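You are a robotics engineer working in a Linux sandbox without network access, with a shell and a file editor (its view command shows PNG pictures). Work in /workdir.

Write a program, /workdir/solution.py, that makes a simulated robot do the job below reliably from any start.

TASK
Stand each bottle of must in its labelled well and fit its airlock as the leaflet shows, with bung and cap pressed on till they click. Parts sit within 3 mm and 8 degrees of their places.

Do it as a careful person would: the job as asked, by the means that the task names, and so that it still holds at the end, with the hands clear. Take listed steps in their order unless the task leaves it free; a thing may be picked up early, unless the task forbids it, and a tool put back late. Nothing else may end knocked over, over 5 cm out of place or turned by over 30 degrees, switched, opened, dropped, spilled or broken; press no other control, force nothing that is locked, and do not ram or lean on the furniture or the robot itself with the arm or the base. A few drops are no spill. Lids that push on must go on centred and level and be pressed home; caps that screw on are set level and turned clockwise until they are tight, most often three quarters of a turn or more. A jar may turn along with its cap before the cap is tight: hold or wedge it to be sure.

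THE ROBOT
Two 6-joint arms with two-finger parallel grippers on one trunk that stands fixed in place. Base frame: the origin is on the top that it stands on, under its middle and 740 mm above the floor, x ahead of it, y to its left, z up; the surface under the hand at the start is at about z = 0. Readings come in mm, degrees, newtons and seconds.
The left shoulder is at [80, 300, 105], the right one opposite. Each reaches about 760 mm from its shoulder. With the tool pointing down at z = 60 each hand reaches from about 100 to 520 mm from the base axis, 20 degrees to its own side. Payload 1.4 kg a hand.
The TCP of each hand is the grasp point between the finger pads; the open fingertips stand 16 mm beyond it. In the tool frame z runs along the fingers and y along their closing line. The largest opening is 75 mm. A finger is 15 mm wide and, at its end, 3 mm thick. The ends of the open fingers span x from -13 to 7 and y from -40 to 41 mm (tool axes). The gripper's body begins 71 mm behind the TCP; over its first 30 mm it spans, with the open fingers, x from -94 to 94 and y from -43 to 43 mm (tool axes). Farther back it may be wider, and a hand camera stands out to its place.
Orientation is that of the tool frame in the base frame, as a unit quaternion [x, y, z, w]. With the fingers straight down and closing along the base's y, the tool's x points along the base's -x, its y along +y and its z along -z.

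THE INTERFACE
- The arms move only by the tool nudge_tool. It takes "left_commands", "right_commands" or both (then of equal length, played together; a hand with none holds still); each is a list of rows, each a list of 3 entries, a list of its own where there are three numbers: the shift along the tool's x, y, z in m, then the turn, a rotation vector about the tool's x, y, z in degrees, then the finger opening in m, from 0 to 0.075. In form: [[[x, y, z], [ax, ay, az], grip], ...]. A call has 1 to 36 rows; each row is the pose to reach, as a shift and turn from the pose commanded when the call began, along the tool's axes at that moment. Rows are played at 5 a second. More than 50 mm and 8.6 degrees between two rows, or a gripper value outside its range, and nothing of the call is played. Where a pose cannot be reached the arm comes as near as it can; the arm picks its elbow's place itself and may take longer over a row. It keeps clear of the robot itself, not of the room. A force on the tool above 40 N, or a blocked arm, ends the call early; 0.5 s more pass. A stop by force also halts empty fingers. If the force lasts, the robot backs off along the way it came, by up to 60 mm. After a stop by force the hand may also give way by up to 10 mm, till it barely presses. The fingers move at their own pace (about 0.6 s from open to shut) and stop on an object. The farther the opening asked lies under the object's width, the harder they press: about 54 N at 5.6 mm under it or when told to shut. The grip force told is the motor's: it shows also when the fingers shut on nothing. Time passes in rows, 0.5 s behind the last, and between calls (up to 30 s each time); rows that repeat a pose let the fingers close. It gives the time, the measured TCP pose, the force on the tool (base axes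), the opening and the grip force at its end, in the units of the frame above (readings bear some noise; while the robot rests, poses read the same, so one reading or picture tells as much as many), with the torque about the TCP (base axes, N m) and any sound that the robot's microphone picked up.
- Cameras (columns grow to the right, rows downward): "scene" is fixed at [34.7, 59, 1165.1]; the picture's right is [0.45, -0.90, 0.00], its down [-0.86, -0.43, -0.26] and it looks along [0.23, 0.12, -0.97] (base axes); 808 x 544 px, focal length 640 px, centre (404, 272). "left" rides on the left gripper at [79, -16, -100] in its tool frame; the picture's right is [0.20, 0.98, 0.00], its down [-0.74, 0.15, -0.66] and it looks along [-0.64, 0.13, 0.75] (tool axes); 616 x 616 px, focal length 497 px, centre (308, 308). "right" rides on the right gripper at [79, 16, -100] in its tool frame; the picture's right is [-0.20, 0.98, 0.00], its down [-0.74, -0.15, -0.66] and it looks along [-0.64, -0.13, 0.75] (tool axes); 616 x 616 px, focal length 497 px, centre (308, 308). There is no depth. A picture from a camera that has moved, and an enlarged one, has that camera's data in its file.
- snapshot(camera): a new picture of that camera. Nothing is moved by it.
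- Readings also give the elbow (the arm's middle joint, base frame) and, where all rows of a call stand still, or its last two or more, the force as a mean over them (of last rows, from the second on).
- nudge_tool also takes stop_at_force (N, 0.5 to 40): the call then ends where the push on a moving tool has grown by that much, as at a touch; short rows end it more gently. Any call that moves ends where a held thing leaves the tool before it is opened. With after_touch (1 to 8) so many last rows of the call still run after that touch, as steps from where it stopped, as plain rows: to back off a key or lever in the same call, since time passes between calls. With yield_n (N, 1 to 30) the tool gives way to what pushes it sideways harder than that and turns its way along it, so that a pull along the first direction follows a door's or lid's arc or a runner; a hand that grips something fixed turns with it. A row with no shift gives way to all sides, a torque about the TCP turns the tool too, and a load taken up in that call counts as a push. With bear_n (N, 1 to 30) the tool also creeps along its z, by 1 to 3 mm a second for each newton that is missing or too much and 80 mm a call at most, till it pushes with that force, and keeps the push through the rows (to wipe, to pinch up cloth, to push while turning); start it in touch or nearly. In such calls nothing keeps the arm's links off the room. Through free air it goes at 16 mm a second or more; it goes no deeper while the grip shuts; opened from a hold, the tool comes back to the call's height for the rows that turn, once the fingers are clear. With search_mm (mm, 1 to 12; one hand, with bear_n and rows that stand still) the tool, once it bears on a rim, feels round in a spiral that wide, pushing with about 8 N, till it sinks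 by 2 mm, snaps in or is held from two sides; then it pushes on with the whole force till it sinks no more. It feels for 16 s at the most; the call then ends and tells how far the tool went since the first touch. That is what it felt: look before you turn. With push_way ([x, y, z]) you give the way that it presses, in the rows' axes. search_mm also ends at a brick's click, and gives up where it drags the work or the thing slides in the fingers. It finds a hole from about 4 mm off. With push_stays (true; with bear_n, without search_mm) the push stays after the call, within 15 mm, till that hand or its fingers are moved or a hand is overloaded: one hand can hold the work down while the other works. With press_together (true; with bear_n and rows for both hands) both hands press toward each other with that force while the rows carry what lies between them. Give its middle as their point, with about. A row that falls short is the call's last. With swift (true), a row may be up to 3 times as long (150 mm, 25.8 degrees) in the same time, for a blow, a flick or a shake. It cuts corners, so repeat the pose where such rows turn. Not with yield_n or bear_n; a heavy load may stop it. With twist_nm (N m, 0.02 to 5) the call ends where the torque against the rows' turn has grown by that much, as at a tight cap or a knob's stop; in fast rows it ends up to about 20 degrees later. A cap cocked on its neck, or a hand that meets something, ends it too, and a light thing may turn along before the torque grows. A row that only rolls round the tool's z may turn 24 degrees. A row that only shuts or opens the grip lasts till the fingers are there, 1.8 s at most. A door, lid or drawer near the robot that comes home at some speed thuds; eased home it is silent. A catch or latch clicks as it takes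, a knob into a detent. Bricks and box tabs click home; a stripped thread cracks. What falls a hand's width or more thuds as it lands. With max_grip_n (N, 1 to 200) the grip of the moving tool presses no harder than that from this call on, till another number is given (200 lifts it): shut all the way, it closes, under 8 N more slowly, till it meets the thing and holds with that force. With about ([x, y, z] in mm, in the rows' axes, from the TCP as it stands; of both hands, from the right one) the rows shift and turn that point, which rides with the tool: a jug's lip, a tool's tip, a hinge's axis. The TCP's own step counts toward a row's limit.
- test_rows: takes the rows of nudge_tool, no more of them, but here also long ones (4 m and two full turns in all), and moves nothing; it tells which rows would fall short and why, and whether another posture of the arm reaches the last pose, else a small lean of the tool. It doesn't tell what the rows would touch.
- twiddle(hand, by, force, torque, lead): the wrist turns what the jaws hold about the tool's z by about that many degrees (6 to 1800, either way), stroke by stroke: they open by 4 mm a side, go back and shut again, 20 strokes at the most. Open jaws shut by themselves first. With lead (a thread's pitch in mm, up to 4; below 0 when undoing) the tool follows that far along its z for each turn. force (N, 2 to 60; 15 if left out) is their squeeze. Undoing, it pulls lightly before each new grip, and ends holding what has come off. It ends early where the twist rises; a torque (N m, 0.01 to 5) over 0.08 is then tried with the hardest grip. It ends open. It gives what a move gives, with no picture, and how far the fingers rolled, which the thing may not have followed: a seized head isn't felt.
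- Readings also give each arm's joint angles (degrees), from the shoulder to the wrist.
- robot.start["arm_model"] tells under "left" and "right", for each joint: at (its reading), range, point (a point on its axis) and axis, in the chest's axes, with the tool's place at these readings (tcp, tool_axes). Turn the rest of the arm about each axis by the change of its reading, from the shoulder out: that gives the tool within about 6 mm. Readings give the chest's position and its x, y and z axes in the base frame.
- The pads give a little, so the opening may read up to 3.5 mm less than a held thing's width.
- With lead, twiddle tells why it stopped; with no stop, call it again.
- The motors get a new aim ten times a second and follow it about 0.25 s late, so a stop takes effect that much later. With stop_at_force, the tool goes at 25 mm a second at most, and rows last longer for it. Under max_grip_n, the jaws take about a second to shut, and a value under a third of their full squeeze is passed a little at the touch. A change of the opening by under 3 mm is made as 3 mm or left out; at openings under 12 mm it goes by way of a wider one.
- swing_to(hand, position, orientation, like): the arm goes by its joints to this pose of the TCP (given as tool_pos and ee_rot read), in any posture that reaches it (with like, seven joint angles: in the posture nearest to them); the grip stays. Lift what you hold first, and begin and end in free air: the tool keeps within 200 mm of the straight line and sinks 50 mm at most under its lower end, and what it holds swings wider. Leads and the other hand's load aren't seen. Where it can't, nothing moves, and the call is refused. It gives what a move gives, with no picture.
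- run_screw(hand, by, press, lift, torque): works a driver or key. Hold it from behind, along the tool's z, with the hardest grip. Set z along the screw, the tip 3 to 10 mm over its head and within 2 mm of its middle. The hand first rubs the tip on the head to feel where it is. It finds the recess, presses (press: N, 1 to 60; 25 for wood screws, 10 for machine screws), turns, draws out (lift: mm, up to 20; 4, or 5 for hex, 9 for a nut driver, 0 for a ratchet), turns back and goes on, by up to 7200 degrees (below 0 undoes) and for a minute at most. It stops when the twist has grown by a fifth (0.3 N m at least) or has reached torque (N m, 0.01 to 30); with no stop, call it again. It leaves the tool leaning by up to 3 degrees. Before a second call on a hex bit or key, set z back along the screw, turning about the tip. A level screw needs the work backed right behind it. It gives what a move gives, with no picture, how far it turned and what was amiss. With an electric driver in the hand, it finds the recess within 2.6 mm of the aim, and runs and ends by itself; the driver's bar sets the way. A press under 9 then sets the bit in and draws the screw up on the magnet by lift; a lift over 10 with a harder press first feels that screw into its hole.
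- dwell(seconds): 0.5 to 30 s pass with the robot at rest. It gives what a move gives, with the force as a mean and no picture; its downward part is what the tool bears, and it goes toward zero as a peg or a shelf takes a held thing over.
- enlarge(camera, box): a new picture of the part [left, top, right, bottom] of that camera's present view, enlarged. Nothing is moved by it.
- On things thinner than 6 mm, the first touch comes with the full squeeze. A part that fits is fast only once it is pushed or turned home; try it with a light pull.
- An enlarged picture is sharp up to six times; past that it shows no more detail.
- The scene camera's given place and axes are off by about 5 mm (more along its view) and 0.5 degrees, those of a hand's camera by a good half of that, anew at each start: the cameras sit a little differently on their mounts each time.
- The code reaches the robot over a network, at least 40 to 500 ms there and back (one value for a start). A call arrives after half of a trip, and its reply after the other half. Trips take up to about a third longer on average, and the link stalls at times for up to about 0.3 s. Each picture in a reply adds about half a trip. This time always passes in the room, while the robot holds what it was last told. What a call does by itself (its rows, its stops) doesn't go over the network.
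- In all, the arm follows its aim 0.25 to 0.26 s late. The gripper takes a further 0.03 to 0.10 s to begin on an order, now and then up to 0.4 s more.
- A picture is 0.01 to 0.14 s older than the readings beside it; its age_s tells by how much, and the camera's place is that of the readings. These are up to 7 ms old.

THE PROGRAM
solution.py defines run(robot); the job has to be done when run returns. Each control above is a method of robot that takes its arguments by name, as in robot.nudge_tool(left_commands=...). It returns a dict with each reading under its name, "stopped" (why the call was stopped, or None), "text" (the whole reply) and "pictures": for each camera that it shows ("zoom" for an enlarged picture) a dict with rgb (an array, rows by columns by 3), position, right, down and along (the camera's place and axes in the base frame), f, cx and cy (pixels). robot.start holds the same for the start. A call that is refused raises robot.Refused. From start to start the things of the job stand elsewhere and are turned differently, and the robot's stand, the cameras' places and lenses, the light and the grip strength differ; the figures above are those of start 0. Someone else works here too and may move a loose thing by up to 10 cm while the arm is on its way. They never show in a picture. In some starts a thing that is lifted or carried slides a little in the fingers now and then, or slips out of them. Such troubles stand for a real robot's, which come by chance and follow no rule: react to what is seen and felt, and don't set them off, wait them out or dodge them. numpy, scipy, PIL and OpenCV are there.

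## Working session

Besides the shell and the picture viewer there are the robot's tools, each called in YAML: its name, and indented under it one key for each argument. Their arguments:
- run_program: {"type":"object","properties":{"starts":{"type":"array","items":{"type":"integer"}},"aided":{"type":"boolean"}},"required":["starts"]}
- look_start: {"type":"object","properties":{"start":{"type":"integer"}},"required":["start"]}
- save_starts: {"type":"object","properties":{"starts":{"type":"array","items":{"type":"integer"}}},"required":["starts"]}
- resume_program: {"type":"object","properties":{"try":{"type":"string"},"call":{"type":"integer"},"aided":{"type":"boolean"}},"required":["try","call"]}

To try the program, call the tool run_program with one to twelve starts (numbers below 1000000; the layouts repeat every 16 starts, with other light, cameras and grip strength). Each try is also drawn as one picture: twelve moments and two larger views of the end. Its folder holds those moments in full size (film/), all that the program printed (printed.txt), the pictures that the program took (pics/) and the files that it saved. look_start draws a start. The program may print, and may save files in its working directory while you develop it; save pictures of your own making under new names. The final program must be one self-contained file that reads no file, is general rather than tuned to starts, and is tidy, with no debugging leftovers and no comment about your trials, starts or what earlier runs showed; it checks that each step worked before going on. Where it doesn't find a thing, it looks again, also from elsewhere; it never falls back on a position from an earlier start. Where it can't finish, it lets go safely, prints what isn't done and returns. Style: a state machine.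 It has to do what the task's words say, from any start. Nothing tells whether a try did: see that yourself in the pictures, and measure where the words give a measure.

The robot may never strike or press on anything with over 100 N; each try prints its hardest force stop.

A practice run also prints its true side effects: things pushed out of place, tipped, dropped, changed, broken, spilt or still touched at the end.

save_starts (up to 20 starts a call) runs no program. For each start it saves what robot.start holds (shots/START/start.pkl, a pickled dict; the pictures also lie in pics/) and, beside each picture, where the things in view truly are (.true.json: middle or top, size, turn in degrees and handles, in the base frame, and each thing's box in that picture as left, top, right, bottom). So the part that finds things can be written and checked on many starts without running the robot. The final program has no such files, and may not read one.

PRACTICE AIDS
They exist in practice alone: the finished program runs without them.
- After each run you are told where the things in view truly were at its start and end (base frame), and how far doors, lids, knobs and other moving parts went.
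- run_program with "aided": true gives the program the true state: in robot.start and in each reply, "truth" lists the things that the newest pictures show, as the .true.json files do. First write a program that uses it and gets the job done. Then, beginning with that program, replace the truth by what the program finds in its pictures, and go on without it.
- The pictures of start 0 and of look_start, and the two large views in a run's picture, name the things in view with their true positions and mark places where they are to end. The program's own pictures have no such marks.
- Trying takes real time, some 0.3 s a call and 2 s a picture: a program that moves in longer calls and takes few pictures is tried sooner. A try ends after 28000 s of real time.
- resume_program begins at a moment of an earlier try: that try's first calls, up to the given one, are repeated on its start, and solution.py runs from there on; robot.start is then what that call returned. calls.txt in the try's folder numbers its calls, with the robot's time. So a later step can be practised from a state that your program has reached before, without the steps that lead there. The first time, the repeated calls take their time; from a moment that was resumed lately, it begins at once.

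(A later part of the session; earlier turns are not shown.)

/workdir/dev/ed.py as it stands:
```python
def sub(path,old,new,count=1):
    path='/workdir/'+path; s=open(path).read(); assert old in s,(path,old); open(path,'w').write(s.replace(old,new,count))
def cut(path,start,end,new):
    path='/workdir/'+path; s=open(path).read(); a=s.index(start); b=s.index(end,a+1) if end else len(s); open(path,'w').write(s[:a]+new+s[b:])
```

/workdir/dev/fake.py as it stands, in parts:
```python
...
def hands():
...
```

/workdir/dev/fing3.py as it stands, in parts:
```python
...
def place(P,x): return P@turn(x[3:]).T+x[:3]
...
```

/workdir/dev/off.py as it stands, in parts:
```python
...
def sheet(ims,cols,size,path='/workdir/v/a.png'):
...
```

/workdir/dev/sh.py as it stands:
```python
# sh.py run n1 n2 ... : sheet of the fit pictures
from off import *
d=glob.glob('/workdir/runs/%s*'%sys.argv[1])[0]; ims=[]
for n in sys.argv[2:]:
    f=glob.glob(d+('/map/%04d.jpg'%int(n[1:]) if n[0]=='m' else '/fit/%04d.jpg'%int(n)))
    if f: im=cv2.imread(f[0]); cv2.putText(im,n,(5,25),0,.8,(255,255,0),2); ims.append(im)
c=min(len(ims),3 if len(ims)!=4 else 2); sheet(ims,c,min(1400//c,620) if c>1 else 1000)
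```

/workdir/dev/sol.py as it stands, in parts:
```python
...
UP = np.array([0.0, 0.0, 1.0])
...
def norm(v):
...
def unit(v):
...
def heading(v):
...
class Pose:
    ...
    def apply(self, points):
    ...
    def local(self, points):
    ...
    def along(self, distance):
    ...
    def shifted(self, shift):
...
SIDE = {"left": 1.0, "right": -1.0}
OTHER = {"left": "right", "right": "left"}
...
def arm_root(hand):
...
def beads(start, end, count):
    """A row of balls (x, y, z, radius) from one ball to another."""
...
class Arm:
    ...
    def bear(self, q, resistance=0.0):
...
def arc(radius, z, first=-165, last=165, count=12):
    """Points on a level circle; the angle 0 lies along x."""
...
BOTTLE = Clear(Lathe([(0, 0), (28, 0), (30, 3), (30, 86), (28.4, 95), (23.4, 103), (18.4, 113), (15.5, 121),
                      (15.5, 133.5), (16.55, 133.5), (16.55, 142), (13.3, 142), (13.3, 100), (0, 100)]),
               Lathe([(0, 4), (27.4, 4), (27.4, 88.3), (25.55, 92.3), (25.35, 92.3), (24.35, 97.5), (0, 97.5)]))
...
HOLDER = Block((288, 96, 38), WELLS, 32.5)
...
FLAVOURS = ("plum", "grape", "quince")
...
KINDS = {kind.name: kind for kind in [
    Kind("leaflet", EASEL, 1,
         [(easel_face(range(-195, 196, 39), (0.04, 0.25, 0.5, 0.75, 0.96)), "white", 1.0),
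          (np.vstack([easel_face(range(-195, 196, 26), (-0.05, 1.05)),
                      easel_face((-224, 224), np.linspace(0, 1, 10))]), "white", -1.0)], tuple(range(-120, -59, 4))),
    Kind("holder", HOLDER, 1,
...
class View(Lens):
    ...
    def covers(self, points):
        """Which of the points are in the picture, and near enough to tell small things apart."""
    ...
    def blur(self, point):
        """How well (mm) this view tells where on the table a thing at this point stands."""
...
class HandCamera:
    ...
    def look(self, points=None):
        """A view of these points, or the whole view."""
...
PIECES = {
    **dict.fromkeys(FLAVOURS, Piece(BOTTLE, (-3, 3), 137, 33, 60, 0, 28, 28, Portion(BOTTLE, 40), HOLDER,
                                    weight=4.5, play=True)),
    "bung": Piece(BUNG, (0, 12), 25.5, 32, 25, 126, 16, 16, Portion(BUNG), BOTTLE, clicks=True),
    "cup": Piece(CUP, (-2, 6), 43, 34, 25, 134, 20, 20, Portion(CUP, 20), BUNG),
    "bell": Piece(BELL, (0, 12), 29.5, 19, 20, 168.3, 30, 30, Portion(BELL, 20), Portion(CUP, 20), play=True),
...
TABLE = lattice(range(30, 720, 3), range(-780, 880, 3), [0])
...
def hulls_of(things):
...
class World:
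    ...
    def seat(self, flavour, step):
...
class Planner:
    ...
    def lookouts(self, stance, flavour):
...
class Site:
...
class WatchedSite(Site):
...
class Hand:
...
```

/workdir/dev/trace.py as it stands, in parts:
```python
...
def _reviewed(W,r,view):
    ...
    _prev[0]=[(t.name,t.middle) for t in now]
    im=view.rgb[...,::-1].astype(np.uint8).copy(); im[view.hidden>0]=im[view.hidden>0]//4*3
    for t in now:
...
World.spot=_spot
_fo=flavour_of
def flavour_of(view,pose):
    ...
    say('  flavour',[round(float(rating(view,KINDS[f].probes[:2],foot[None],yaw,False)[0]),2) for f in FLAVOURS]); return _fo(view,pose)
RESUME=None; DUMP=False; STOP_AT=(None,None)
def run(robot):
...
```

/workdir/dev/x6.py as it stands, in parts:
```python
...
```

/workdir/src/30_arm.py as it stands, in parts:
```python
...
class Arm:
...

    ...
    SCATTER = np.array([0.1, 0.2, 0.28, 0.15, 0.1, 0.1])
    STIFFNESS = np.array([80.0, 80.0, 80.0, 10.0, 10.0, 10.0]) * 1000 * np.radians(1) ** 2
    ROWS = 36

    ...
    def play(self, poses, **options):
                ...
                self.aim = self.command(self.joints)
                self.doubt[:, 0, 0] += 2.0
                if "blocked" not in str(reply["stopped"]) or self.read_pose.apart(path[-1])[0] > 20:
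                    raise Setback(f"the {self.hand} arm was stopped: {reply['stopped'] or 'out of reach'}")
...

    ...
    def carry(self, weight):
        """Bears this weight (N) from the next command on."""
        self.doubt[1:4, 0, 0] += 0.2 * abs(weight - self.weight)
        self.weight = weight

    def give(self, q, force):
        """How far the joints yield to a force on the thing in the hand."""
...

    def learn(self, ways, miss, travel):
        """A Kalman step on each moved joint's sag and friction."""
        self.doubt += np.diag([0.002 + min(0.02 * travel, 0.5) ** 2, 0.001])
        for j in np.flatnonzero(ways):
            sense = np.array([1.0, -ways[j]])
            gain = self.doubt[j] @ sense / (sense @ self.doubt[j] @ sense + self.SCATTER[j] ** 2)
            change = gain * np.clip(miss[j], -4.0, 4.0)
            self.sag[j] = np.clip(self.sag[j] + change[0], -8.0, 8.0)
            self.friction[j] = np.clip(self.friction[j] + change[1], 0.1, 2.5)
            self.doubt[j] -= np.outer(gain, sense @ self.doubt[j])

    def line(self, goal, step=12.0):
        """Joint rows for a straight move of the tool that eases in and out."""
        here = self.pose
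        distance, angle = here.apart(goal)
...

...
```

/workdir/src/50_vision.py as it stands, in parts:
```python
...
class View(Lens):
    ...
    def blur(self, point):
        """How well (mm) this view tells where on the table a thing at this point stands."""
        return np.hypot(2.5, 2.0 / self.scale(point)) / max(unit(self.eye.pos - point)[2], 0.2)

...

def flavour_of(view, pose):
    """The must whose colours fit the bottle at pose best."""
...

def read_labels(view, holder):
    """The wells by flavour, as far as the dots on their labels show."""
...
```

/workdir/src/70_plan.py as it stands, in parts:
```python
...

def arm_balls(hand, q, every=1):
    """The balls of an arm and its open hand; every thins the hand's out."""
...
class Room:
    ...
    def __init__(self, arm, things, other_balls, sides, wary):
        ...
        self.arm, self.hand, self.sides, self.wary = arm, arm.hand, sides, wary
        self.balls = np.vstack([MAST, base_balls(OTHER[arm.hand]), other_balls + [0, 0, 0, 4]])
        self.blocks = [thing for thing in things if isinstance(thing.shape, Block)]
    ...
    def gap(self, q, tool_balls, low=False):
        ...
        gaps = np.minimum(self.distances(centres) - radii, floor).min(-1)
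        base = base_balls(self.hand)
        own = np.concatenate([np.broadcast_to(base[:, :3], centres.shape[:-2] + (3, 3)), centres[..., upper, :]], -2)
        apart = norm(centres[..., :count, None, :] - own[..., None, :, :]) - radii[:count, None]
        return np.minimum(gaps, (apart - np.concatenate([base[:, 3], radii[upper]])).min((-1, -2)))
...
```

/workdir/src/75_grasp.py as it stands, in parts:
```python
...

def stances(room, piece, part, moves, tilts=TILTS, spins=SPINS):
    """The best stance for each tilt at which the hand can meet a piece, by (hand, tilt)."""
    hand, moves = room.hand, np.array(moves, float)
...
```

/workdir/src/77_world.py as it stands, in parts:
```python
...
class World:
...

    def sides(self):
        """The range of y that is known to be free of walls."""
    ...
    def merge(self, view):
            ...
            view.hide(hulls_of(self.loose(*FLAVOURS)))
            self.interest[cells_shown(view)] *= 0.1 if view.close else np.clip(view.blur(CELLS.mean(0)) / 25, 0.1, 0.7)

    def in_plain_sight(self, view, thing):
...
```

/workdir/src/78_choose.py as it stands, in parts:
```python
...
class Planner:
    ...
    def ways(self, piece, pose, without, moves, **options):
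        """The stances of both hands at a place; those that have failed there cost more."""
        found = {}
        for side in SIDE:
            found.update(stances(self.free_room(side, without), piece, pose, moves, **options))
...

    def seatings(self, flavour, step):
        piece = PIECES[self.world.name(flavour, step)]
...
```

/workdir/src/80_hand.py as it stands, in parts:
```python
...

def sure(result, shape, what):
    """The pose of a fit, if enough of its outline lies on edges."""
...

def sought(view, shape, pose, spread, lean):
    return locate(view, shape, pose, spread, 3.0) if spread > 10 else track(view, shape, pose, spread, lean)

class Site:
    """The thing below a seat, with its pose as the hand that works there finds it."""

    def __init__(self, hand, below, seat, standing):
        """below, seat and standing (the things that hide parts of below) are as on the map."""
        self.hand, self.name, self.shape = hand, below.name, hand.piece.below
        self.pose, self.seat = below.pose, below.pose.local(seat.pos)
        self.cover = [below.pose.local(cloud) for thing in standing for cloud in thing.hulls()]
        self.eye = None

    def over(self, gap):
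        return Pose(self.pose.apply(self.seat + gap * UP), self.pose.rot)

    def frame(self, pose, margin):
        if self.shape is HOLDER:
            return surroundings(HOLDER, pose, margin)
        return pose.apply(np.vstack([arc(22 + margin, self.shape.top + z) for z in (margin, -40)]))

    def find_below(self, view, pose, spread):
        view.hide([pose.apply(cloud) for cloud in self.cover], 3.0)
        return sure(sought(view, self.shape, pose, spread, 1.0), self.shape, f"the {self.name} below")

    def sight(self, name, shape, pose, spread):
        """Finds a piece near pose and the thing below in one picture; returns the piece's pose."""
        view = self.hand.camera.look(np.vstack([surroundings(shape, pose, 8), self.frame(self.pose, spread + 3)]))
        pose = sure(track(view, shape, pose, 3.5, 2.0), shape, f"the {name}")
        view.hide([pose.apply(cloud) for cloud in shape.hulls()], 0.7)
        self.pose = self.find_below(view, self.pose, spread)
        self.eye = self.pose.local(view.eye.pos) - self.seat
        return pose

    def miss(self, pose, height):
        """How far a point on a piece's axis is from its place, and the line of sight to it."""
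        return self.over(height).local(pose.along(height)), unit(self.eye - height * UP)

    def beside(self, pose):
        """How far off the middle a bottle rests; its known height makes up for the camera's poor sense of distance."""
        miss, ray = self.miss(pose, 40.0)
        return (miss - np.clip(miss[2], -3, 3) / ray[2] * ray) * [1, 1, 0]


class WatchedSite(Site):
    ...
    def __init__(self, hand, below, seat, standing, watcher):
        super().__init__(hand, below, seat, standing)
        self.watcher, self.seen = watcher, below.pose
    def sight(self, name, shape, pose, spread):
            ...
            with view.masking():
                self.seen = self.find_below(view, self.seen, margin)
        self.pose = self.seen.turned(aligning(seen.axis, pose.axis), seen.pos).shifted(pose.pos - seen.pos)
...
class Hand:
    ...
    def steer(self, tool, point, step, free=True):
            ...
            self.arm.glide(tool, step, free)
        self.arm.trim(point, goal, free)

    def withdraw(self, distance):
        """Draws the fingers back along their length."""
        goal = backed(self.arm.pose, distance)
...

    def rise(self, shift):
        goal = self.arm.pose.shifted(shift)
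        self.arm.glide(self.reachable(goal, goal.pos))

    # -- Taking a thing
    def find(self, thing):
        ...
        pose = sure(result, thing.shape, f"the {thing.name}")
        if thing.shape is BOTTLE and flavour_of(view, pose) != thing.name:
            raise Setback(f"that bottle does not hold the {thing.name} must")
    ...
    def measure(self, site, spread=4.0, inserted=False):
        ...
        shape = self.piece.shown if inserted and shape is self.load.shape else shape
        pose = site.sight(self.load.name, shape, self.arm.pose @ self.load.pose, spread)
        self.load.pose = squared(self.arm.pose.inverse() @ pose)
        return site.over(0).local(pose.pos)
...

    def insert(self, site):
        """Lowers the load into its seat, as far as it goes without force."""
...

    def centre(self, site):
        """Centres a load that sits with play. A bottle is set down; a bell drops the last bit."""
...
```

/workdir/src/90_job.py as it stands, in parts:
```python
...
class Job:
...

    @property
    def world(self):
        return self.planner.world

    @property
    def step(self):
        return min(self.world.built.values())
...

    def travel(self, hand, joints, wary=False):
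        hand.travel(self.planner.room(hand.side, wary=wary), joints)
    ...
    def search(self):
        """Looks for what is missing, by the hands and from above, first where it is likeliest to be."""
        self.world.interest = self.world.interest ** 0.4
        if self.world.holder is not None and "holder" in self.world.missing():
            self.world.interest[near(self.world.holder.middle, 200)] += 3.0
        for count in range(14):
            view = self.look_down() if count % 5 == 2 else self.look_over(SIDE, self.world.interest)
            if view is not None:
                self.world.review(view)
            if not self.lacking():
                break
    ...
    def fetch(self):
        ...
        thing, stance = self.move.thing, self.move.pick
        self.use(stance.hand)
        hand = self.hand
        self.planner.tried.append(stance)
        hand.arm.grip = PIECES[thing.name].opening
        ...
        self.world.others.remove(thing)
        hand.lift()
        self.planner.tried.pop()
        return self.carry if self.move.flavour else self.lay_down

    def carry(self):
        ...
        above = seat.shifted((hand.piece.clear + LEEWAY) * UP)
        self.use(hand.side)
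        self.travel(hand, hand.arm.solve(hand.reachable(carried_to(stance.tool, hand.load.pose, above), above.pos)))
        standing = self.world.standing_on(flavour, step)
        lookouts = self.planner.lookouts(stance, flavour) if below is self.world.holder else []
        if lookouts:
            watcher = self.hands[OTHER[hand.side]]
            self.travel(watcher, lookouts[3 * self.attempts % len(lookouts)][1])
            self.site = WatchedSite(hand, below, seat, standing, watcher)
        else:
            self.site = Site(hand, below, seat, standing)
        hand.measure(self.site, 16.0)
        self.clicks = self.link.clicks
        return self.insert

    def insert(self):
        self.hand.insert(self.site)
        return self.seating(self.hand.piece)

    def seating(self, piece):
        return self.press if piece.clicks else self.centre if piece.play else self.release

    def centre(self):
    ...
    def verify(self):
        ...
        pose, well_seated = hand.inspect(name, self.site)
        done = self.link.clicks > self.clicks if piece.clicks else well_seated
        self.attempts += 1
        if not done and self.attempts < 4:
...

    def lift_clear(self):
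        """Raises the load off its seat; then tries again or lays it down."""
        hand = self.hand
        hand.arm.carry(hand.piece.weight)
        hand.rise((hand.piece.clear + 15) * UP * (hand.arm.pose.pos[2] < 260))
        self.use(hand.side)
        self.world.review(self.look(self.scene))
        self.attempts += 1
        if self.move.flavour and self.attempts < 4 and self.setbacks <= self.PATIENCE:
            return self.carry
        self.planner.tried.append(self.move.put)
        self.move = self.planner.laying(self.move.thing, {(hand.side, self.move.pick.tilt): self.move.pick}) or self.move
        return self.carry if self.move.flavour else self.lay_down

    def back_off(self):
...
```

```bash
cd /workdir && cp -r src src_bak_034 && cat > dev/e40.py <<'EOF'
from ed import *
# 1 keep-out
sub('src/70_plan.py','''def arm_balls(hand, q, every=1):''','''def keep_out(hand):
    """The space round an arm's base into which the robot does not let a hand."""
    x, y, _ = arm_root(hand)
    return np.vstack([beads([x, y, 25, 68], [x, y, 115, 68], 3), beads([x, y - 75, 10, 60], [x, y + 75, 10, 60], 2)])


def arm_balls(hand, q, every=1):''')
sub('src/70_plan.py','MAST, base_balls(OTHER[arm.hand]), other_balls','MAST, keep_out(OTHER[arm.hand]), other_balls')
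sub('src/70_plan.py','''        base = base_balls(self.hand)
        own = np.concatenate([np.broadcast_to(base[:, :3], centres.shape[:-2] + (3, 3)), centres[..., upper, :]], -2)
''','''        base = keep_out(self.hand)
        own = np.concatenate([np.broadcast_to(base[:, :3], centres.shape[:-2] + (len(base), 3)), centres[..., upper, :]], -2)
''')
# 2 failed stances
sub('src/75_grasp.py','''def stances(room, piece, part, moves, tilts=TILTS, spins=SPINS):
    """The best stance for each tilt at which the hand can meet a piece, by (hand, tilt)."""''','''def stances(room, piece, part, moves, failed, tilts=TILTS, spins=SPINS):
    """The best stance for each tilt at which the hand can meet a piece, by (hand, tilt).
    Those like the stances that have failed cost more."""''')
sub('src/75_grasp.py','''    found = {}
    for k in np.argsort(-cost):''','''    for stance in failed:
        if stance.hand == hand and norm(stance.tool.pos - part.along(piece.height)) < 30:
            cost += 3.0 + 12.0 * (rot[:, :, 2] @ stance.tool.axis > np.cos(np.radians(16)))
    found = {}
    for k in np.argsort(-cost):''')
cut('src/78_choose.py','        """The stances of both hands at a place;','    def seatings','''        """The stances of both hands at a place."""
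        found = {}
        for side in SIDE:
            found.update(stances(self.free_room(side, without), piece, pose, moves, self.tried, **options))
        return found

''')
# 3 sag
sub('src/30_arm.py','''    STIFFNESS =''','''    MOST_SAG = np.array([0.5, 1.0, 1.0, 1.0, 0.5, 0.5])
    STIFFNESS =''')
cut('src/30_arm.py','    def learn(','    def line(','''    def learn(self, ways, miss, travel):
        """A Kalman step on each moved joint's sag and friction. A wide miss has some other cause."""
        most = self.MOST_SAG + 0.3 * abs(self.give(self.joints, self.weight * UP))
        self.doubt += np.diag([0.002 + min(0.02 * travel, 0.5) ** 2, 0.001])
        for j in np.flatnonzero(ways) if np.all(abs(miss) < most + 1.5) else ():
            sense = np.array([1.0, -ways[j]])
            gain = self.doubt[j] @ sense / (sense @ self.doubt[j] @ sense + self.SCATTER[j] ** 2)
            change = gain * np.clip(miss[j], -most[j], most[j])
            self.sag[j] += change[0]
            self.friction[j] = np.clip(self.friction[j] + change[1], 0.1, 2.5)
            self.doubt[j] -= np.outer(gain, sense @ self.doubt[j])
        self.sag = np.clip(self.sag, -most, most)

''')
sub('src/30_arm.py','''                self.doubt[:, 0, 0] += 2.0
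''','')
sub('src/30_arm.py','''        self.doubt[1:4, 0, 0] += 0.2 * abs(weight - self.weight)
        self.weight = weight
''','''        self.doubt[1:4, 0, 0] += 0.2 * abs(weight - self.weight)
        self.sag *= abs(weight - self.weight) < 1.0
        self.weight = weight
''')
sub('src/80_hand.py','''        self.arm.trim(point, goal, free)
''','''        self.arm.trim(point, goal, free)
        if free and norm(self.arm.pose.apply(point) - goal) > 7.0:
            raise Setback(f"the {self.side} hand does not get where it is sent")
''')
# 4 insertion
sub('src/80_hand.py','''    def rise(self, shift):
        goal = self.arm.pose.shifted(shift)
        self.arm.glide(self.reachable(goal, goal.pos))
''','''    def rise(self, shift, free=True):
        """Returns how far the hand has stayed behind."""
        goal = self.arm.pose.shifted(shift)
        self.arm.glide(self.reachable(goal, goal.pos), free=free)
        return norm(goal.pos - self.arm.pose.pos)
''')
cut('src/80_hand.py','    def insert(self, site):','    def centre(self, site):','''    def enter(self, site):
        """Dips the load a little way past the rim below; tells whether it went in."""
        piece = self.piece
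        if self.hover(site, piece.entry + 3, 1.2 if piece.play else 0.8) > 2.5:
            raise Setback(f"the {self.load.name} will not stay over its seat")
        dipped = carried_to(self.arm.pose, self.load.pose, site.over(max(piece.entry - 9, 2)))
        self.steer(dipped, self.load.pose.pos, 6.0, False)
        return self.measure(site, inserted=True)[2] < piece.entry - 3

    def insert(self, site):
        """Lowers the load into its seat, as far as it goes without force."""
        piece = self.piece
        self.hover(site, piece.clear + 8, 4.0)
        if not any(self.enter(site) for _ in range(4)):
            raise Setback(f"the {self.load.name} stays on the rim")
        gap = 4.0 * piece.play
        self.aim_at_seat(site)
        self.lower(site.over(gap))
        if not piece.play:
            self.push(site, 8.0 if piece.clicks else 5.0)
        if self.measure(site, 6.0, inserted=True)[2] > gap + (5.0 if piece.play or piece.clicks else 2.5):
            raise Setback(f"the {self.load.name} has not gone in")

''')
# 5 site
cut('src/80_hand.py','class Site:','    def miss(','''class Site:
    """The thing below a seat, with its pose as the hand that works there finds it."""

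    def __init__(self, hand, below, seat, standing, around):
        """below, seat, the things standing on below and those around it are as on the map."""
        self.hand, self.name, self.shape = hand, below.name, hand.piece.below
        self.pose, self.seat = below.pose, below.pose.local(seat.pos)
        self.cover = [below.pose.local(cloud) for cloud in hulls_of(standing)]
        self.around = [cloud - below.pose.pos for cloud in hulls_of(around)]
        self.eye = None

    def over(self, gap):
        return Pose(self.pose.apply(self.seat + gap * UP), self.pose.rot)

    def frame(self, pose, margin):
        if self.shape is HOLDER:
            return surroundings(HOLDER, pose, margin)
        return pose.apply(np.vstack([arc(22 + margin, self.shape.top + z) for z in (margin, -40)]))

    def mask_nearer(self, view):
        way = unit((view.eye.pos - self.pose.pos) * [1, 1, 0])
        view.hide([self.pose.pos + cloud for cloud in self.around if cloud.mean(0) @ way > 40], 2.0)

    def find_below(self, view, pose, spread, covered):
        """covered: the piece may hide too much of the thing below, which then is taken to have stayed."""
        view.hide([pose.apply(cloud) for cloud in self.cover], 3.0)
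        result = sought(view, self.shape, pose, spread, 1.0)
        return pose if covered and not plain(result, self.shape) else sure(result, self.shape, f"the {self.name} below")

    def sight(self, name, shape, pose, spread, covered=False):
        """Finds a piece near pose and the thing below in one picture; returns the piece's pose."""
        view = self.hand.camera.look(np.vstack([surroundings(shape, pose, 8), self.frame(self.pose, spread + 3)]))
        self.mask_nearer(view)
        pose = sure(track(view, shape, pose, 3.5, 2.0), shape, f"the {name}")
        view.hide([pose.apply(cloud) for cloud in shape.hulls()], 0.7)
        self.pose = self.find_below(view, self.pose, spread, covered)
        self.eye = self.pose.local(view.eye.pos) - self.seat
        return pose

''')
cut('src/80_hand.py','def sure(','def sought(','''def plain(result, shape):
    """Whether enough of a fitted outline lies on edges."""
    return result.support >= (0.4 if shape.top == BOTTLE.top else 0.55)


def sure(result, shape, what):
    if not plain(result, shape):
        raise Setback(f"{what} is not to be seen where it should be")
    return result.pose


''')
sub('src/80_hand.py','super().__init__(hand, below, seat, standing)','super().__init__(hand, below, seat, standing, [])')
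sub('src/80_hand.py','''    def sight(self, name, shape, pose, spread):
        link''','''    def sight(self, name, shape, pose, spread, covered=False):
        link''')
sub('src/80_hand.py','self.find_below(view, self.seen, margin)','self.find_below(view, self.seen, margin, covered)')
sub('src/80_hand.py','self.arm.pose @ self.load.pose, spread)\n        self.load','self.arm.pose @ self.load.pose, spread, inserted)\n        self.load')
# 6 flavour
cut('src/50_vision.py','def flavour_of(','def read_labels(','''def could_hold(view, pose, flavour):
    """Whether the colour of the must in the bottle at pose fits this flavour about as well as any."""
    foot, yaw = pose.along(90) - 90 * UP, heading(pose.pos - view.eye.pos)
    fits = {name: rating(view, KINDS[name].probes[1:2], foot[None], np.array([yaw]), False)[0] for name in FLAVOURS}
    return fits[flavour] > max(fits.values()) - 0.1


''')
sub('src/80_hand.py','flavour_of(view, pose) != thing.name','not could_hold(view, pose, thing.name)')
cut('dev/trace.py','_fo=flavour_of','RESUME=None','''_fo=could_hold
def could_hold(view,pose,fl):
    yaw=np.array([heading(pose.pos-view.eye.pos)]); foot=pose.along(90)-90*UP
    say('  flavour',fl,[[round(float(rating(view,KINDS[f].probes[k:k+1],foot[None],yaw,False)[0]),2) for f in FLAVOURS] for k in (1,0)]); return _fo(view,pose,fl)
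''')
sub('dev/trace.py','im=view.rgb[...,::-1].astype(np.uint8).copy()','im=np.clip(view.rgb[...,::-1],0,255).astype(np.uint8).copy()')
EOF
python3 dev/e40.py && grep -n "stances(" src/*.py dev/fake.py | head
```

```text
src/70_plan.py:58:    def distances(self, centres):
src/70_plan.py:85:        gaps = np.minimum(self.distances(centres) - radii, floor).min(-1)
src/70_plan.py:93:        return np.all([self.distances(points + share * (eyes - points)) > 0 for share in np.linspace(0.06, 0.9, 9)], 0)
src/75_grasp.py:66:def stances(room, piece, part, moves, failed, tilts=TILTS, spins=SPINS):
src/78_choose.py:55:            found.update(stances(self.free_room(side, without), piece, pose, moves, self.tried, **options))
src/78_choose.py:84:        space = np.min([self.free_room(side, thing).distances(places) for side in SIDE], 0)
```

```bash
cd /workdir && cat dev/fake.py dev/t23.py dev/t26.py dev/vw.py; grep -E "map \+|STATE|ADJUST|PRINT|MOVE" runs/034_start50/dev.txt | cut -c1-220 | head -70
```

```text
from off import *
import sv,time
from types import SimpleNamespace as NS
ST=pickle.load(open('/workdir/shots/0/start.pkl','rb'))
class FakeLink:
    readings=ST; clicks=0
    def picture(s,c,box=None): return ST['pictures'][c]
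def hands():
    L=FakeLink(); H={h:Hand(L,h) for h in SIDE}
    return H
def world(k):
    W=World()
    for u in sv.LAY[str(k)]:
        n=sv.NM[u['name']]; c=np.array(u['centre']); th=Thing(n,Pose(c-[0,0,u['size'][2]/2],about(2,u['yaw'])))
        if n=='cup' and c[2]<25: th.pose=Pose(c*[1,1,0],about(2,u['yaw']))@LYING['cup'].rest
        if n=='holder': W.holder=th
        else: W.others.append(th)
    W.wells=dict(zip(FLAVOURS,WELLS)); return W
# collects tones at true places in hand views
from vw import *
import os
def calibrated(run):
    cams,V,st=load_views(run); d=glob.glob('/workdir/runs/%s*'%run)[0]
    if os.path.exists(d+'/err.pkl'):
        for c,e in zip(cams,pickle.load(open(d+'/err.pkl','rb'))): c.error[:]=e
        for v in V: v.eye=v.camera.corrected(v,v.camera.error)
    else:
        W=World()
        for _ in range(2):
            for v in V: W.spot(v)
            adjust(cams,V)
        pickle.dump([c.error for c in cams],open(d+'/err.pkl','wb'))
    return cams,V,st
def true_things(st):
    out=[]
    for u in truth(st):
        t=Thing(u.name,u.pose)
        if u.name=='cup' and u.middle[2]<25: t.pose=Pose(u.middle*[1,1,0],about(2,u.yaw))@LYING['cup'].rest
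        out.append(t)
    return out
RUNS=[d.split('/')[-2] for d in sorted(glob.glob('/workdir/runs/*/views.pkl'))]
if __name__=='__main__':
  rows=[]
  for run in RUNS:
    cams,V,st=calibrated(run); T=true_things(st)
    for iv,v in enumerate(V):
        tn=tone(v.rgb,v.table_colour())
        for t in T:
            if t.name in('leaflet',) or t.lying: continue
            pts=np.vstack(t.hulls())
            if not v.covers(t.middle[None])[0] and t.name!='holder': continue
            with v.masking():
                v.hide(hulls_of([o for o in T if o is not t and o.name not in('leaflet','rack') and norm(o.middle-v.eye.pos)<norm(t.middle-v.eye.pos)]),2)
                if v.shows(v.project(pts)).mean()<.4: continue
                r=locate(v,t.shape,t.pose,14,3)
                if r.support<.5 or r.sight<.4: continue
                K=KINDS[t.name]; yaw=heading(r.pose.rot[:,0]) if K.yaws else heading(r.pose.pos-v.eye.pos)
                for points,colour,w in K.probes:
                    if w<0: continue
                    px=v.project(r.pose.pos+points@about(2,yaw).T); px=px[v.shows(px)]
                    if len(px)>2: rows.append((run,iv,v.close,t.name,colour,v.lookup(tn,px),v.lookup(v.rgb,px),v.table_colour(),r.support,(r.pose.along(t.shape.pivot)-t.pose.along(t.shape.pivot))))
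    print(run,len(rows),flush=True)
  pickle.dump(rows,open('/workdir/dev/tones.pkl','wb'))
# calibration against truth
from t23 import *
def cached(run):
    cams,V,st=calibrated(run); d=glob.glob('/workdir/runs/%s*'%run)[0]
    if os.path.exists(d+'/found.pkl'):
        for v,f in zip(V,pickle.load(open(d+'/found.pkl','rb'))): v.found=[Thing(n,Pose(p,r),q) for n,p,r,q in f]
    else:
        W=World()
        for v in V: W.spot(v)
        pickle.dump([[(t.name,t.pose.pos,t.pose.rot,t.quality) for t in v.found] for v in V],open(d+'/found.pkl','wb'))
    return cams,V,st
def errors(V,T):
    out=[]
    for iv,v in enumerate(V):
        for t in v.found:
            if t.quality>.4 and t.name in PIECES:
                g=grounded(v,t); c=[u for u in T if u.name==t.name]
                if not c: continue
                u=min(c,key=lambda u:norm(u.middle-g.middle))
                if norm(u.middle-g.middle)<45 and not u.lying: out.append((iv,v.src,t,u,(g.middle-u.middle)[:2]))
    return out
def report(V,T):
    E=errors(V,T); s=''
    for src in ('scene','left','right'):
        e=np.array([x[4] for x in E if x[1]==src]); s+=' %s n%d mean %s sd %s'%(src[0],len(e),e.mean(0).round(0),e.std(0).round(1))
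    return s
if __name__=='__main__':
  for run in RUNS:
    cams,V,st=cached(run); T=true_things(st); print(run,report(V,T)); E=errors(V,T)
    likely=np.array([c.LIKELY_ERROR for c in cams])
    def res(x):
        e=x.reshape(3,6)*likely; r=[]
        eyes=[v.camera.corrected(v,e[cams.index(v.camera)]) for v in V]
        for iv,src,t,u,_ in E:
            a=t.pose.along(t.shape.pivot); b=eyes[iv].local(u.pose.along(t.shape.pivot)); r.append((unit(a)-unit(b))*norm(b)/2)
            r.append([(norm(a)-norm(b))/(norm(b)*.03 if src!='scene' else 999)])
        return np.concatenate(r+[x])
    x=least_squares(res,np.zeros(18),loss='soft_l1').x
    print('   was  ',*[c.error.round(1) for c in cams])
    for c,e in zip(cams,x.reshape(3,6)*likely): c.error[:]=e
    for v in V: v.eye=v.camera.corrected(v,v.camera.error)
    print('   truth',*[c.error.round(1) for c in cams]); print('        ',report(V,T))
from off import *
import sv
from types import SimpleNamespace as NS
def dec(o): return Pose(*o[1:])
class HC(HandCamera):
    def __init__(s,h): s.arm=NS(hand=h); s.error=np.zeros(6)
def load_views(run):
    d=glob.glob('/workdir/runs/%s*'%run)[0]; cams={'scene':SceneCamera(None),'left':HC('left'),'right':HC('right')}; V=[]
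    for r in pickle.load(open(d+'/views.pkl','rb')):
        f,c,size=r['optics']; v=View({'rgb':r['rgb'],'f':f,'cx':c[0]+.5,'cy':c[1]+.5},cams[r['src']],dec(r['told']),r['joints'])
        v.rgb=r['rgb'].astype(np.float32); v.hidden=np.unpackbits(r['hidden'])[:size[0]*size[1]].reshape(size[::-1]).copy(); v.src=r['src']; V.append(v)
    return list(cams.values()),V,int(d.split('start')[1])
def pic(v,things=(),size=None,gain=1.2):
    im=np.clip(v.rgb[...,::-1]*gain,0,255).astype(np.uint8); im[v.hidden>0]=im[v.hidden>0]//4*3
    for t in things:
        px=traced(v,t.shape,t.pose,max(6/v.scale(t.pose.pos),.3))[1]
        for p in px[v.shows(px)]: cv2.circle(im,tuple(np.round(p*8).astype(int).tolist()),8,(0,255,0),-1,cv2.LINE_AA,3)
    if v.close: im=im[::-1,::-1].copy()
    for t in things:
        p=v.project(t.middle); p=v.size-p if v.close else p
        cv2.putText(im,'%s%.1f'%(t.name[:3],t.quality),(int(p[0]),int(p[1])),0,.9,(0,255,255),2)
    return im
def found(v): return [replace(t,pose=v.eye@t.pose) for t in v.found]
def truth(start):
    out=[]
    for u in sv.LAY[str(start%16)]:
        n=sv.NM[u['name']]; c=np.array(u['centre']); lying=c[2]<u['size'][2]/2-5
        out.append(NS(name=n,middle=c,yaw=u['yaw'],lying=lying,pose=Pose(c-[0,0,u['size'][2]/2],about(2,u['yaw']))))
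    return out
if __name__=='__main__':
    cams,V,st=load_views(sys.argv[1]); W=World()
    if len(sys.argv)>2:
        for v in V: W.spot(v)
        adjust(cams,V)
    for v in V: W.spot(v)
    sheet([pic(v,found(v)) for v in V if v.close],5,380); sheet([pic(v,found(v)) for v in V if not v.close],1,1300,'/workdir/v/b.png')
[2] STATE prepare t=0
[10] STATE survey t=16
[15]   map + holder(272,133)0.95 leaflet(672,83)0.78 rack(499,-132)0.78 plum(399,79)0.35 grape(495,277)0.64 bung(398,280)0.82 bung(99,132)0.76 cup(117,-186)0.93 cup(494,-103)0.84 cup(414,-284)0.79 bell(378,192)0.79 bell(
[22]   map + bung(293,359)0.84 -  missing ['quince', 'cap']
[22] STATE explore t=28
[65] STATE calibrate t=110
[65]   ADJUST [ 0.7 -2.1  2.7  0.4  0.2 -0.2] [-0.3 -0.1 -0.2  0.1  1.2 -2.8] [-0.5 -0.3 -0.1 -6.1 -1.3  4. ] [15, 15, 2, 8, 6, 3, 5, 2, 5, 5, 3, 9]
[65]   ADJUST [ 1.  -2.3  1.3  0.5  0.1 -0.1] [ 0.1 -0.7 -0.3 -0.1  1.3 -1.9] [-0.3 -0.3 -0.2 -6.4 -1.2  4.2] [15, 14, 2, 7, 7, 4, 4, 2, 4, 5, 3, 7]
[67] STATE choose t=139
[72]   map + holder(284,134)0.97 leaflet(696,83)0.81 rack(513,-132)0.77 plum(412,80)0.65 grape(509,277)0.66 bung(411,282)0.94 bung(111,132)0.93 bung(305,360)0.90 cup(130,-186)0.91 cup(428,-283)0.87 cup(508,-102)0.86 cup(
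[72] STATE search t=139
[76]   map + cap(401,-404)0.95 -  missing ['quince']
[80]   map +  -  missing ['quince']
[86]   map + quince(285,514)0.19 -  missing ['quince']
[90]   map +  -  missing ['quince']
[94]   map +  -  missing ['quince']
[98]   map +  -  missing ['quince']
[101]   map +  -  missing ['quince']
[107]   map +  -  missing ['quince']
[112]   map + grape(512,293)0.84 - grape(509,277) missing ['quince']
[117]   map + cup(513,-122)0.84 - cup(508,-102) cup(521,-117) missing ['quince']
[122]   map + bung(298,377)0.87 -  missing ['quince']
[127]   map + grape(507,281)0.84 - grape(512,293) missing ['quince']
[133]   map + cup(508,-102)0.86 -  missing []
[133] STATE choose t=264
[138]   map +  -  missing []
[138] STATE read_wells t=264
[142]   map + grape(552,319)0.47 bung(429,308)0.79 bung(319,394)0.53 bell(406,212)0.95 -  missing []
[143] STATE choose t=286
[148]   map +  -  missing []
[148]   MOVE plum [412.  81.  71.] left tilt 35 cost 0.0+0.1 -> plum [276. 230.  10.]
[148] STATE fetch t=286
[160] STATE carry t=320
[163] STATE insert t=334
[172] STATE centre t=348
[178] STATE release t=358
[181] STATE verify t=363
[183] STATE choose t=371
[188]   map +  - plum(412,80) missing []
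[188]   MOVE quince [282. 513.  71.] left tilt 35 cost 0.0+0.1 -> quince [294.  39.  10.]
[188] STATE fetch t=371
[202] STATE carry t=402
[206] STATE insert t=421
[221] STATE centre t=446
[230] STATE release t=460
[233] STATE verify t=466
[235] STATE choose t=474
[240]   map +  - quince(282,512) missing []
[240]   MOVE grape [509. 279.  71.] left tilt 35 cost 0.0+0.1 -> grape [285. 134.  10.]
[240] STATE fetch t=474
[254] STATE carry t=503
[257] STATE insert t=517
[269] STATE centre t=536
[273] STATE release t=543
[276] STATE verify t=548
[278] STATE choose t=555
[283]   map +  - grape(508,279) missing []
[283]   MOVE bung [112. 133.  14.] left tilt 28 cost 0.7+0.1 -> plum [276. 230. 136.]
[283] STATE fetch t=555
[298] STATE carry t=588
[300] STATE insert t=595
[323] STATE press t=634
[329] STATE release t=654
[332] STATE verify t=659
[333] STATE choose t=659
[338]   map +  - bung(111,132) missing []
[338]   MOVE bung [305. 361.  14.] left tilt 21 cost 7.8+1.3 -> quince [294.  39. 136.]
[338] STATE fetch t=659
[352] STATE carry t=693
[355] STATE insert t=702
```

```bash
cd /workdir && cat dev/off.py; cat > dev/t40.py <<'EOF'
from off import *
import pickle
st,L=pickle.load(open('/workdir/runs/034_start50/log.pkl','rb'))
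last=None
for n,c,k,r in L:
    if 'left_tool_pos' in r: last=r
    if c=='snapshot' and k['camera']!='scene' and 20<n<145:
        h=k['camera']; print(n,h,np.delete(last[h+'_joint angles'],2),last[h+'_tool_pos'])
EOF
python3 dev/t40.py; python3 dev/sh.py 034_start50 m142 m112 m122 m86
```

```text
import sys; sys.path.insert(0,'/workdir/dev')
from sol import *
import pickle,json,glob
np.set_printoptions(precision=2,suppress=True,linewidth=170)
def rd(r,h): return Pose(np.array(r[h+'_tool_pos']),Rotation.from_quat(r[h+'_ee_rot']).as_matrix())
class Log:
    def __init__(s,run):
        s.start,L=pickle.load(open(glob.glob('/workdir/runs/%s*'%run)[0]+'/log.pkl','rb')); s.L={n:(c,k,r) for n,c,k,r in L}
        s.dir=glob.glob('/workdir/runs/%s*'%run)[0]; files=[f for f in sorted(glob.glob(s.dir+'/pics/*.png'),key=lambda f:int(f.split('/')[-1].split('_')[0])) if '/000_' not in f]
        s.files=dict(zip([n for n,c,k,r in L if c in('snapshot','enlarge')],files))
    def pic(s,n):
        p=dict(list(s.L[n][2]['pictures'].values())[0]); p['rgb']=cv2.imdecode(p['rgb'],1) if p['rgb'] is not None else cv2.imread(s.files[n])[...,::-1].copy(); return p
    def readings(s,n):
        while n>0:
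            if n in s.L and 'left_tool_pos' in s.L[n][2]: return s.L[n][2]
            n-=1
        return s.start
    def view(s,n,mount_shift=(0,0,0),tint=None):
        h=s.L[n][1]['camera']; p=s.pic(n)
        if h=='scene': v=View(p); v.tint=tint; return v
        r=s.readings(n); tool=rd(r,h); eye=camera_pose(p)
        v=View(p,eye.shifted(tool.rot@np.array(mount_shift,float))); v.tool=tool; v.tint=None if tint is None else np.array(tint)
        v.doubt=np.array([10,10,8,3,3,8]); v.hide([tool.apply(c) for c in Fingers(r[h+'_opening']).hulls()],.7); return v
def draw(v,items,gain=1.2,flip=True):
    im=np.clip(v.rgb[...,::-1]*gain,0,255).astype(np.uint8)
    for shape,pose in items:
        px=traced(v,shape,pose,max(6/v.scale(pose.pos),.3))[1]
        for p in px[v.shows(px)]: cv2.circle(im,tuple(np.round(p*8).astype(int).tolist()),8,(0,255,0),-1,cv2.LINE_AA,3)
    return im[::-1,::-1].copy() if flip else im
def sheet(ims,cols,size,path='/workdir/v/a.png'):
    ims=[cv2.resize(i,(size,size*i.shape[0]//i.shape[1]),interpolation=cv2.INTER_AREA) for i in ims]
    H=max(i.shape[0] for i in ims); ims=[cv2.copyMakeBorder(i,0,H-i.shape[0],0,0,0) for i in ims]
    ims+=[ims[0]*0]*(-len(ims)%cols); cv2.imwrite(path,np.vstack([np.hstack(ims[i:i+cols]) for i in range(0,len(ims),cols)]))
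25 left [ 12.  -10.8  96.5  67.8  95.9  10.5] [334.7, 251.2, 208.0]
29 left [ 66.5 -24.9  95.8  77.9  99.   35.9] [146.5, 102.8, 255.5]
33 left [ 58.1 -24.7  95.7  81.6  77.8 -19.7] [145.5, 123.1, 249.8]
37 left [ 11.7 -14.6  94.2  81.1  94.2  -2.5] [279.8, 268.9, 223.4]
41 left [-18.1 -47.5 123.3  76.8  55.3  71. ] [215.5, 215.2, 229.3]
46 right [ 19.3  -7.   90.9  81.2 115.   20. ] [309.6, -272.6, 218.8]
50 right [ 39.5  -9.1  86.6  77.9 102.3  40.5] [277.1, -131.1, 243.1]
54 right [  7.4  -6.6 103.8  81.6  35.8  98.9] [287.1, -108.8, 259.9]
59 right [ 26.7 -14.8 109.1  80.1 123.4 -75.4] [303.7, -319.7, 212.1]
63 right [ 85.7 -23.3 100.6  82.4 129.9 -89. ] [215.0, -110.1, 297.3]
74 left [43.2 14.8 80.8 66.5 43.3 81. ] [233.0, -69.0, 245.3]
78 left [ 4.9  1.4 76.3 78.  96.4  1. ] [371.7, 291.1, 243.7]
88 left [ 4.8  1.1 76.  78.4 96.9  1. ] [370.1, 293.2, 246.2]
92 left [-2.5 -0.5 86.7 70.4 85.3 12.4] [374.6, 290.9, 208.8]
96 left [ 4.8  0.3 76.3 78.5 96.4  1. ] [367.1, 292.2, 248.2]
99 left [ 4.8  0.3 76.3 78.5 96.4  1. ] [367.1, 292.2, 248.2]
110 right [39.6 30.5 47.2 74.2 75.6 53.5] [369.4, 54.4, 231.5]
115 left [ 17.7   9.6  74.   77.5  75.4 -72.6] [410.1, 187.3, 216.0]
120 right [ 41.5  17.2  66.7  76.1  85.7 -74.2] [384.9, -52.0, 210.5]
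125 left [17.1 16.8 58.1 81.3 92.5 14.5] [417.9, 186.4, 242.2]
140 right [ 73.4  -3.6  94.9  64.7 100.8  13. ] [168.5, -11.0, 187.1]
```

View /workdir/v/a.png

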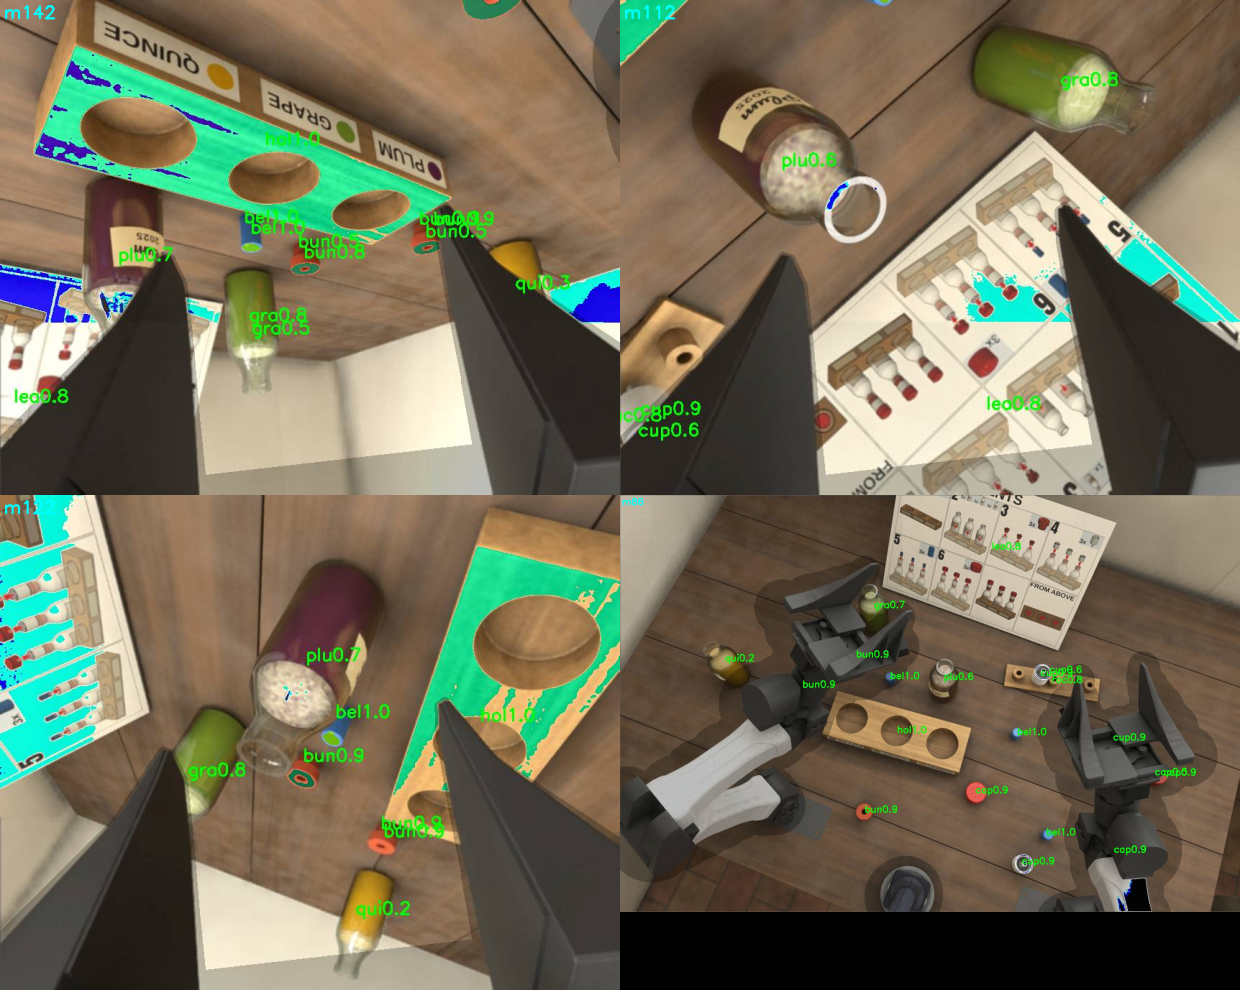

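```bash
cd /workdir && export OMP_NUM_THREADS=1 OPENBLAS_NUM_THREADS=1 && python3 - <<'EOF'
import sys; sys.path.insert(0,'/workdir/dev')
from ed import *
sub('src/50_vision.py','''        return np.hypot(2.5, 2.0 / self.scale(point)) / max(unit(self.eye.pos - point)[2], 0.2)''','''        ray = self.eye.pos - point
        return norm([2.5, 2.0 / self.scale(point), 0.02 * norm(ray) * self.close]) / max(unit(ray)[2], 0.2)''')
EOF
python3 dev/build.py devlog.py trace.py x6.py; ls runs/*/views.pkl | wc -l; cat > dev/t41.py <<'EOF'
# parts of the bottles' ratings in scene views
from t23 import *
ims=[]
for run in RUNS:
    cams,V,st=calibrated(run); T=true_things(st)
    for iv,v in enumerate(V):
        if v.close: continue
        for t in T:
            if t.name not in FLAVOURS: continue
            if v.shows(v.project(np.vstack(t.hulls()))).mean()<.9: continue
            K=KINDS[t.name]; pl=TABLE[norm(TABLE-t.pose.pos)<25]; s=scan(v,K,pl,0.0,1)
            if not s: print(run,iv,t.name,'none'); continue
            place=s[0][1]; yaw=np.array([heading(place.rot[:,0])])
            parts=[rating(v,[p],place.pos[None],yaw,False)[0] for p in K.probes]
            r=fit(v,K.shape,place,v.doubt); q=judged(v,K,place).quality
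            if q<.45:
                print(run,iv,t.name,t.pose.pos[:2],np.round(parts,2),'sup %.2f q %.2f'%(r.support,q),'off',(place.pos-t.pose.pos)[:2].round())
                c=v.project(t.middle).astype(int); im=np.clip(v.rgb[max(c[1]-80,0):c[1]+80,max(c[0]-80,0):c[0]+80,::-1]*1.2,0,255).astype(np.uint8); im=cv2.resize(im,(240,240)); cv2.putText(im,run[4:]+t.name,(3,15),0,.5,(0,255,255)); ims.append(im)
        break
sheet(ims[:24],6,200)
EOF
python3 dev/t41.py
```

```text
5
033_start35 0 plum [419.  28.] [ 0.48  0.28 -0.11 -0.02] sup 0.52 q 0.41 off [16. 11.]
033_start35 0 quince [ 439. -107.] [ 0.45  0.36 -0.07 -0.01] sup 0.37 q 0.30 off [ -7. -22.]
034_start50 0 plum [409.  84.] [ 0.39  0.02 -0.02 -0.01] sup 0.33 q 0.21 off [17.  3.]
034_start52 0 plum [232. 211.] [ 0.46  0.26 -0.1  -0.01] sup 0.45 q 0.39 off [-1. -1.]
```

```bash
cd /workdir && cat > dev/e41.py <<'EOF'
from ed import *
sub('src/77_world.py','''            self.interest[cells_shown(view)] *= 0.1 if view.close else np.clip(view.blur(CELLS.mean(0)) / 25, 0.1, 0.7)
''','''            self.interest[cells_shown(view)] *= 0.25 if view.close else np.clip(view.blur(CELLS.mean(0)) / 25, 0.1, 0.7)
            self.interest[view.covers(CELLS)] *= 0.4 if view.close else 1.0
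''')
sub('src/77_world.py','''    def sides(self):''','''    def doubtful(self):
        """The things that may be among the missing ones."""
        missing = self.missing()
        return [thing for thing in self.things() if thing.name in missing and (thing is self.holder or self.trust(thing) <= 0.3)]

    def sides(self):''')
sub('src/90_job.py','''        self.world.interest = self.world.interest ** 0.4
        if self.world.holder is not None and "holder" in self.world.missing():
            self.world.interest[near(self.world.holder.middle, 200)] += 3.0
        for count in range(14):
            view = self.look_down() if count % 5 == 2 else self.look_over(SIDE, self.world.interest)
            if view is not None:
                self.world.review(view)
''','''        world, checked = self.world, []
        world.interest **= 0.4
        for count in range(14):
            for thing in world.doubtful():
                if all(norm(thing.middle - place) > 40 for place in checked):
                    checked.append(thing.middle)
                    world.interest[near(thing.middle, thing.shape.radius + 35)] += 10.0
            view = self.look_down() if count % 5 == 2 else self.look_over(SIDE, world.interest)
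            if view is not None:
                world.review(view)
''')
# carry, watcher
cut('src/90_job.py','''        standing = self.world.standing_on(flavour, step)''','    def insert(self):','''        standing = self.world.standing_on(flavour, step)
        if below is self.world.holder and self.post_watcher(self.planner.lookouts(stance, flavour)):
            self.site = WatchedSite(hand, below, seat, standing, self.hands[OTHER[hand.side]])
        else:
            self.site = Site(hand, below, seat, standing, self.world.stacks(flavour) if step else [])
        hand.measure(self.site, 16.0)
        return self.insert

    def post_watcher(self, lookouts):
        """Sends the other hand to one of these lookouts, a different one at each attempt; tells whether it got there."""
        for _, joints in lookouts[3 * self.attempts % max(len(lookouts), 1):][:12:2]:
            try:
                self.travel(self.hands[OTHER[self.hand.side]], joints)
                return True
            except NoWay:
                continue
        return False

''')
sub('src/90_job.py','''        hand.lift()
        self.planner.tried.pop()
''','''        hand.lift()
        self.planner.tried.pop()
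        self.clicks = self.link.clicks
''')
sub('src/90_job.py','''        self.use(stance.hand)
        hand = self.hand
        self.planner.tried''','''        self.use(stance.hand)
        hand, self.site = self.hand, None
        self.planner.tried''')
sub('src/90_job.py','''        done = self.link.clicks > self.clicks if piece.clicks else well_seated
''','''        done = self.clicked if piece.clicks else well_seated
''')
sub('src/90_job.py','''    def travel(self, hand, joints, wary=False):''','''    @property
    def clicked(self):
        """Whether the piece that is being moved has clicked home."""
        return PIECES[self.move.thing.name].clicks and self.link.clicks > self.clicks

    def travel(self, hand, joints, wary=False):''')
cut('src/90_job.py','    def lift_clear(self):','        self.use(hand.side)\n        self.world.review','''    def lift_clear(self):
        """Raises the load off its seat, unless it turns out to be fast there; then tries again or lays it down."""
        hand = self.hand
        hand.arm.carry(hand.piece.weight)
        if self.site is not None:
            hand.arm.bear(hand.arm.joints)
            for height in (8, hand.piece.clear + 7):
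                if self.clicked or hand.rise(height * UP, free=False) > 14 and not hand.piece.play:
                    hand.aim_at_seat(self.site)
                    return self.seating(hand.piece)
            self.site = None
        elif hand.arm.pose.pos[2] < 200:
            hand.rise(30 * UP)
''')
EOF
python3 dev/e41.py; sed -n '/def remedy/,/def world/p;/def lift_clear/,$p' src/90_job.py
```

```text
    def remedy(self, state):
        """The state that follows a setback in a state."""
        if state == self.finish or self.setbacks > 2 * self.PATIENCE:
            return self.report
        if state == self.press:
            return self.release
        if state in (self.carry, self.insert, self.centre, self.lay_down) and self.hand.holds():
            return self.lift_clear
        return self.back_off

    @property
    def world(self):
    def lift_clear(self):
        """Raises the load off its seat, unless it turns out to be fast there; then tries again or lays it down."""
        hand = self.hand
        hand.arm.carry(hand.piece.weight)
        if self.site is not None:
            hand.arm.bear(hand.arm.joints)
            for height in (8, hand.piece.clear + 7):
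                if self.clicked or hand.rise(height * UP, free=False) > 14 and not hand.piece.play:
                    hand.aim_at_seat(self.site)
                    return self.seating(hand.piece)
            self.site = None
        elif hand.arm.pose.pos[2] < 200:
            hand.rise(30 * UP)
        self.use(hand.side)
        self.world.review(self.look(self.scene))
        self.attempts += 1
        if self.move.flavour and self.attempts < 4 and self.setbacks <= self.PATIENCE:
            return self.carry
        self.planner.tried.append(self.move.put)
        self.move = self.planner.laying(self.move.thing, {(hand.side, self.move.pick.tilt): self.move.pick}) or self.move
        return self.carry if self.move.flavour else self.lay_down

    def back_off(self):
        """Frees the hand and takes it out of the way."""
        hand = self.hand
        if hand.holds() and self.move.thing not in self.world.others and self.setbacks < 2 * self.PATIENCE:
            return self.lift_clear
        hand.let_go()
        if self.planner.room(hand.side).gap(hand.arm.joints, hand.balls()) < 10:
            hand.withdraw(RETREAT)
        self.park(hand)
        return self.choose

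    def finish(self):
        for hand in (self.hand, self.hands[OTHER[self.hand.side]]):
            self.park(hand)
        return self.report

    def report(self):
        undone = [f"the {flavour} must lacks: {', '.join(('place in its well',) + STEPS[1:] if not built else STEPS[built:])}"
                  for flavour, built in self.world.built.items() if built < len(STEPS)]
        print("Not done: " + "; ".join(undone + self.flaws) if undone or self.flaws else "All three airlocks are fitted.")


def run(robot):
    Job(robot).run()
```

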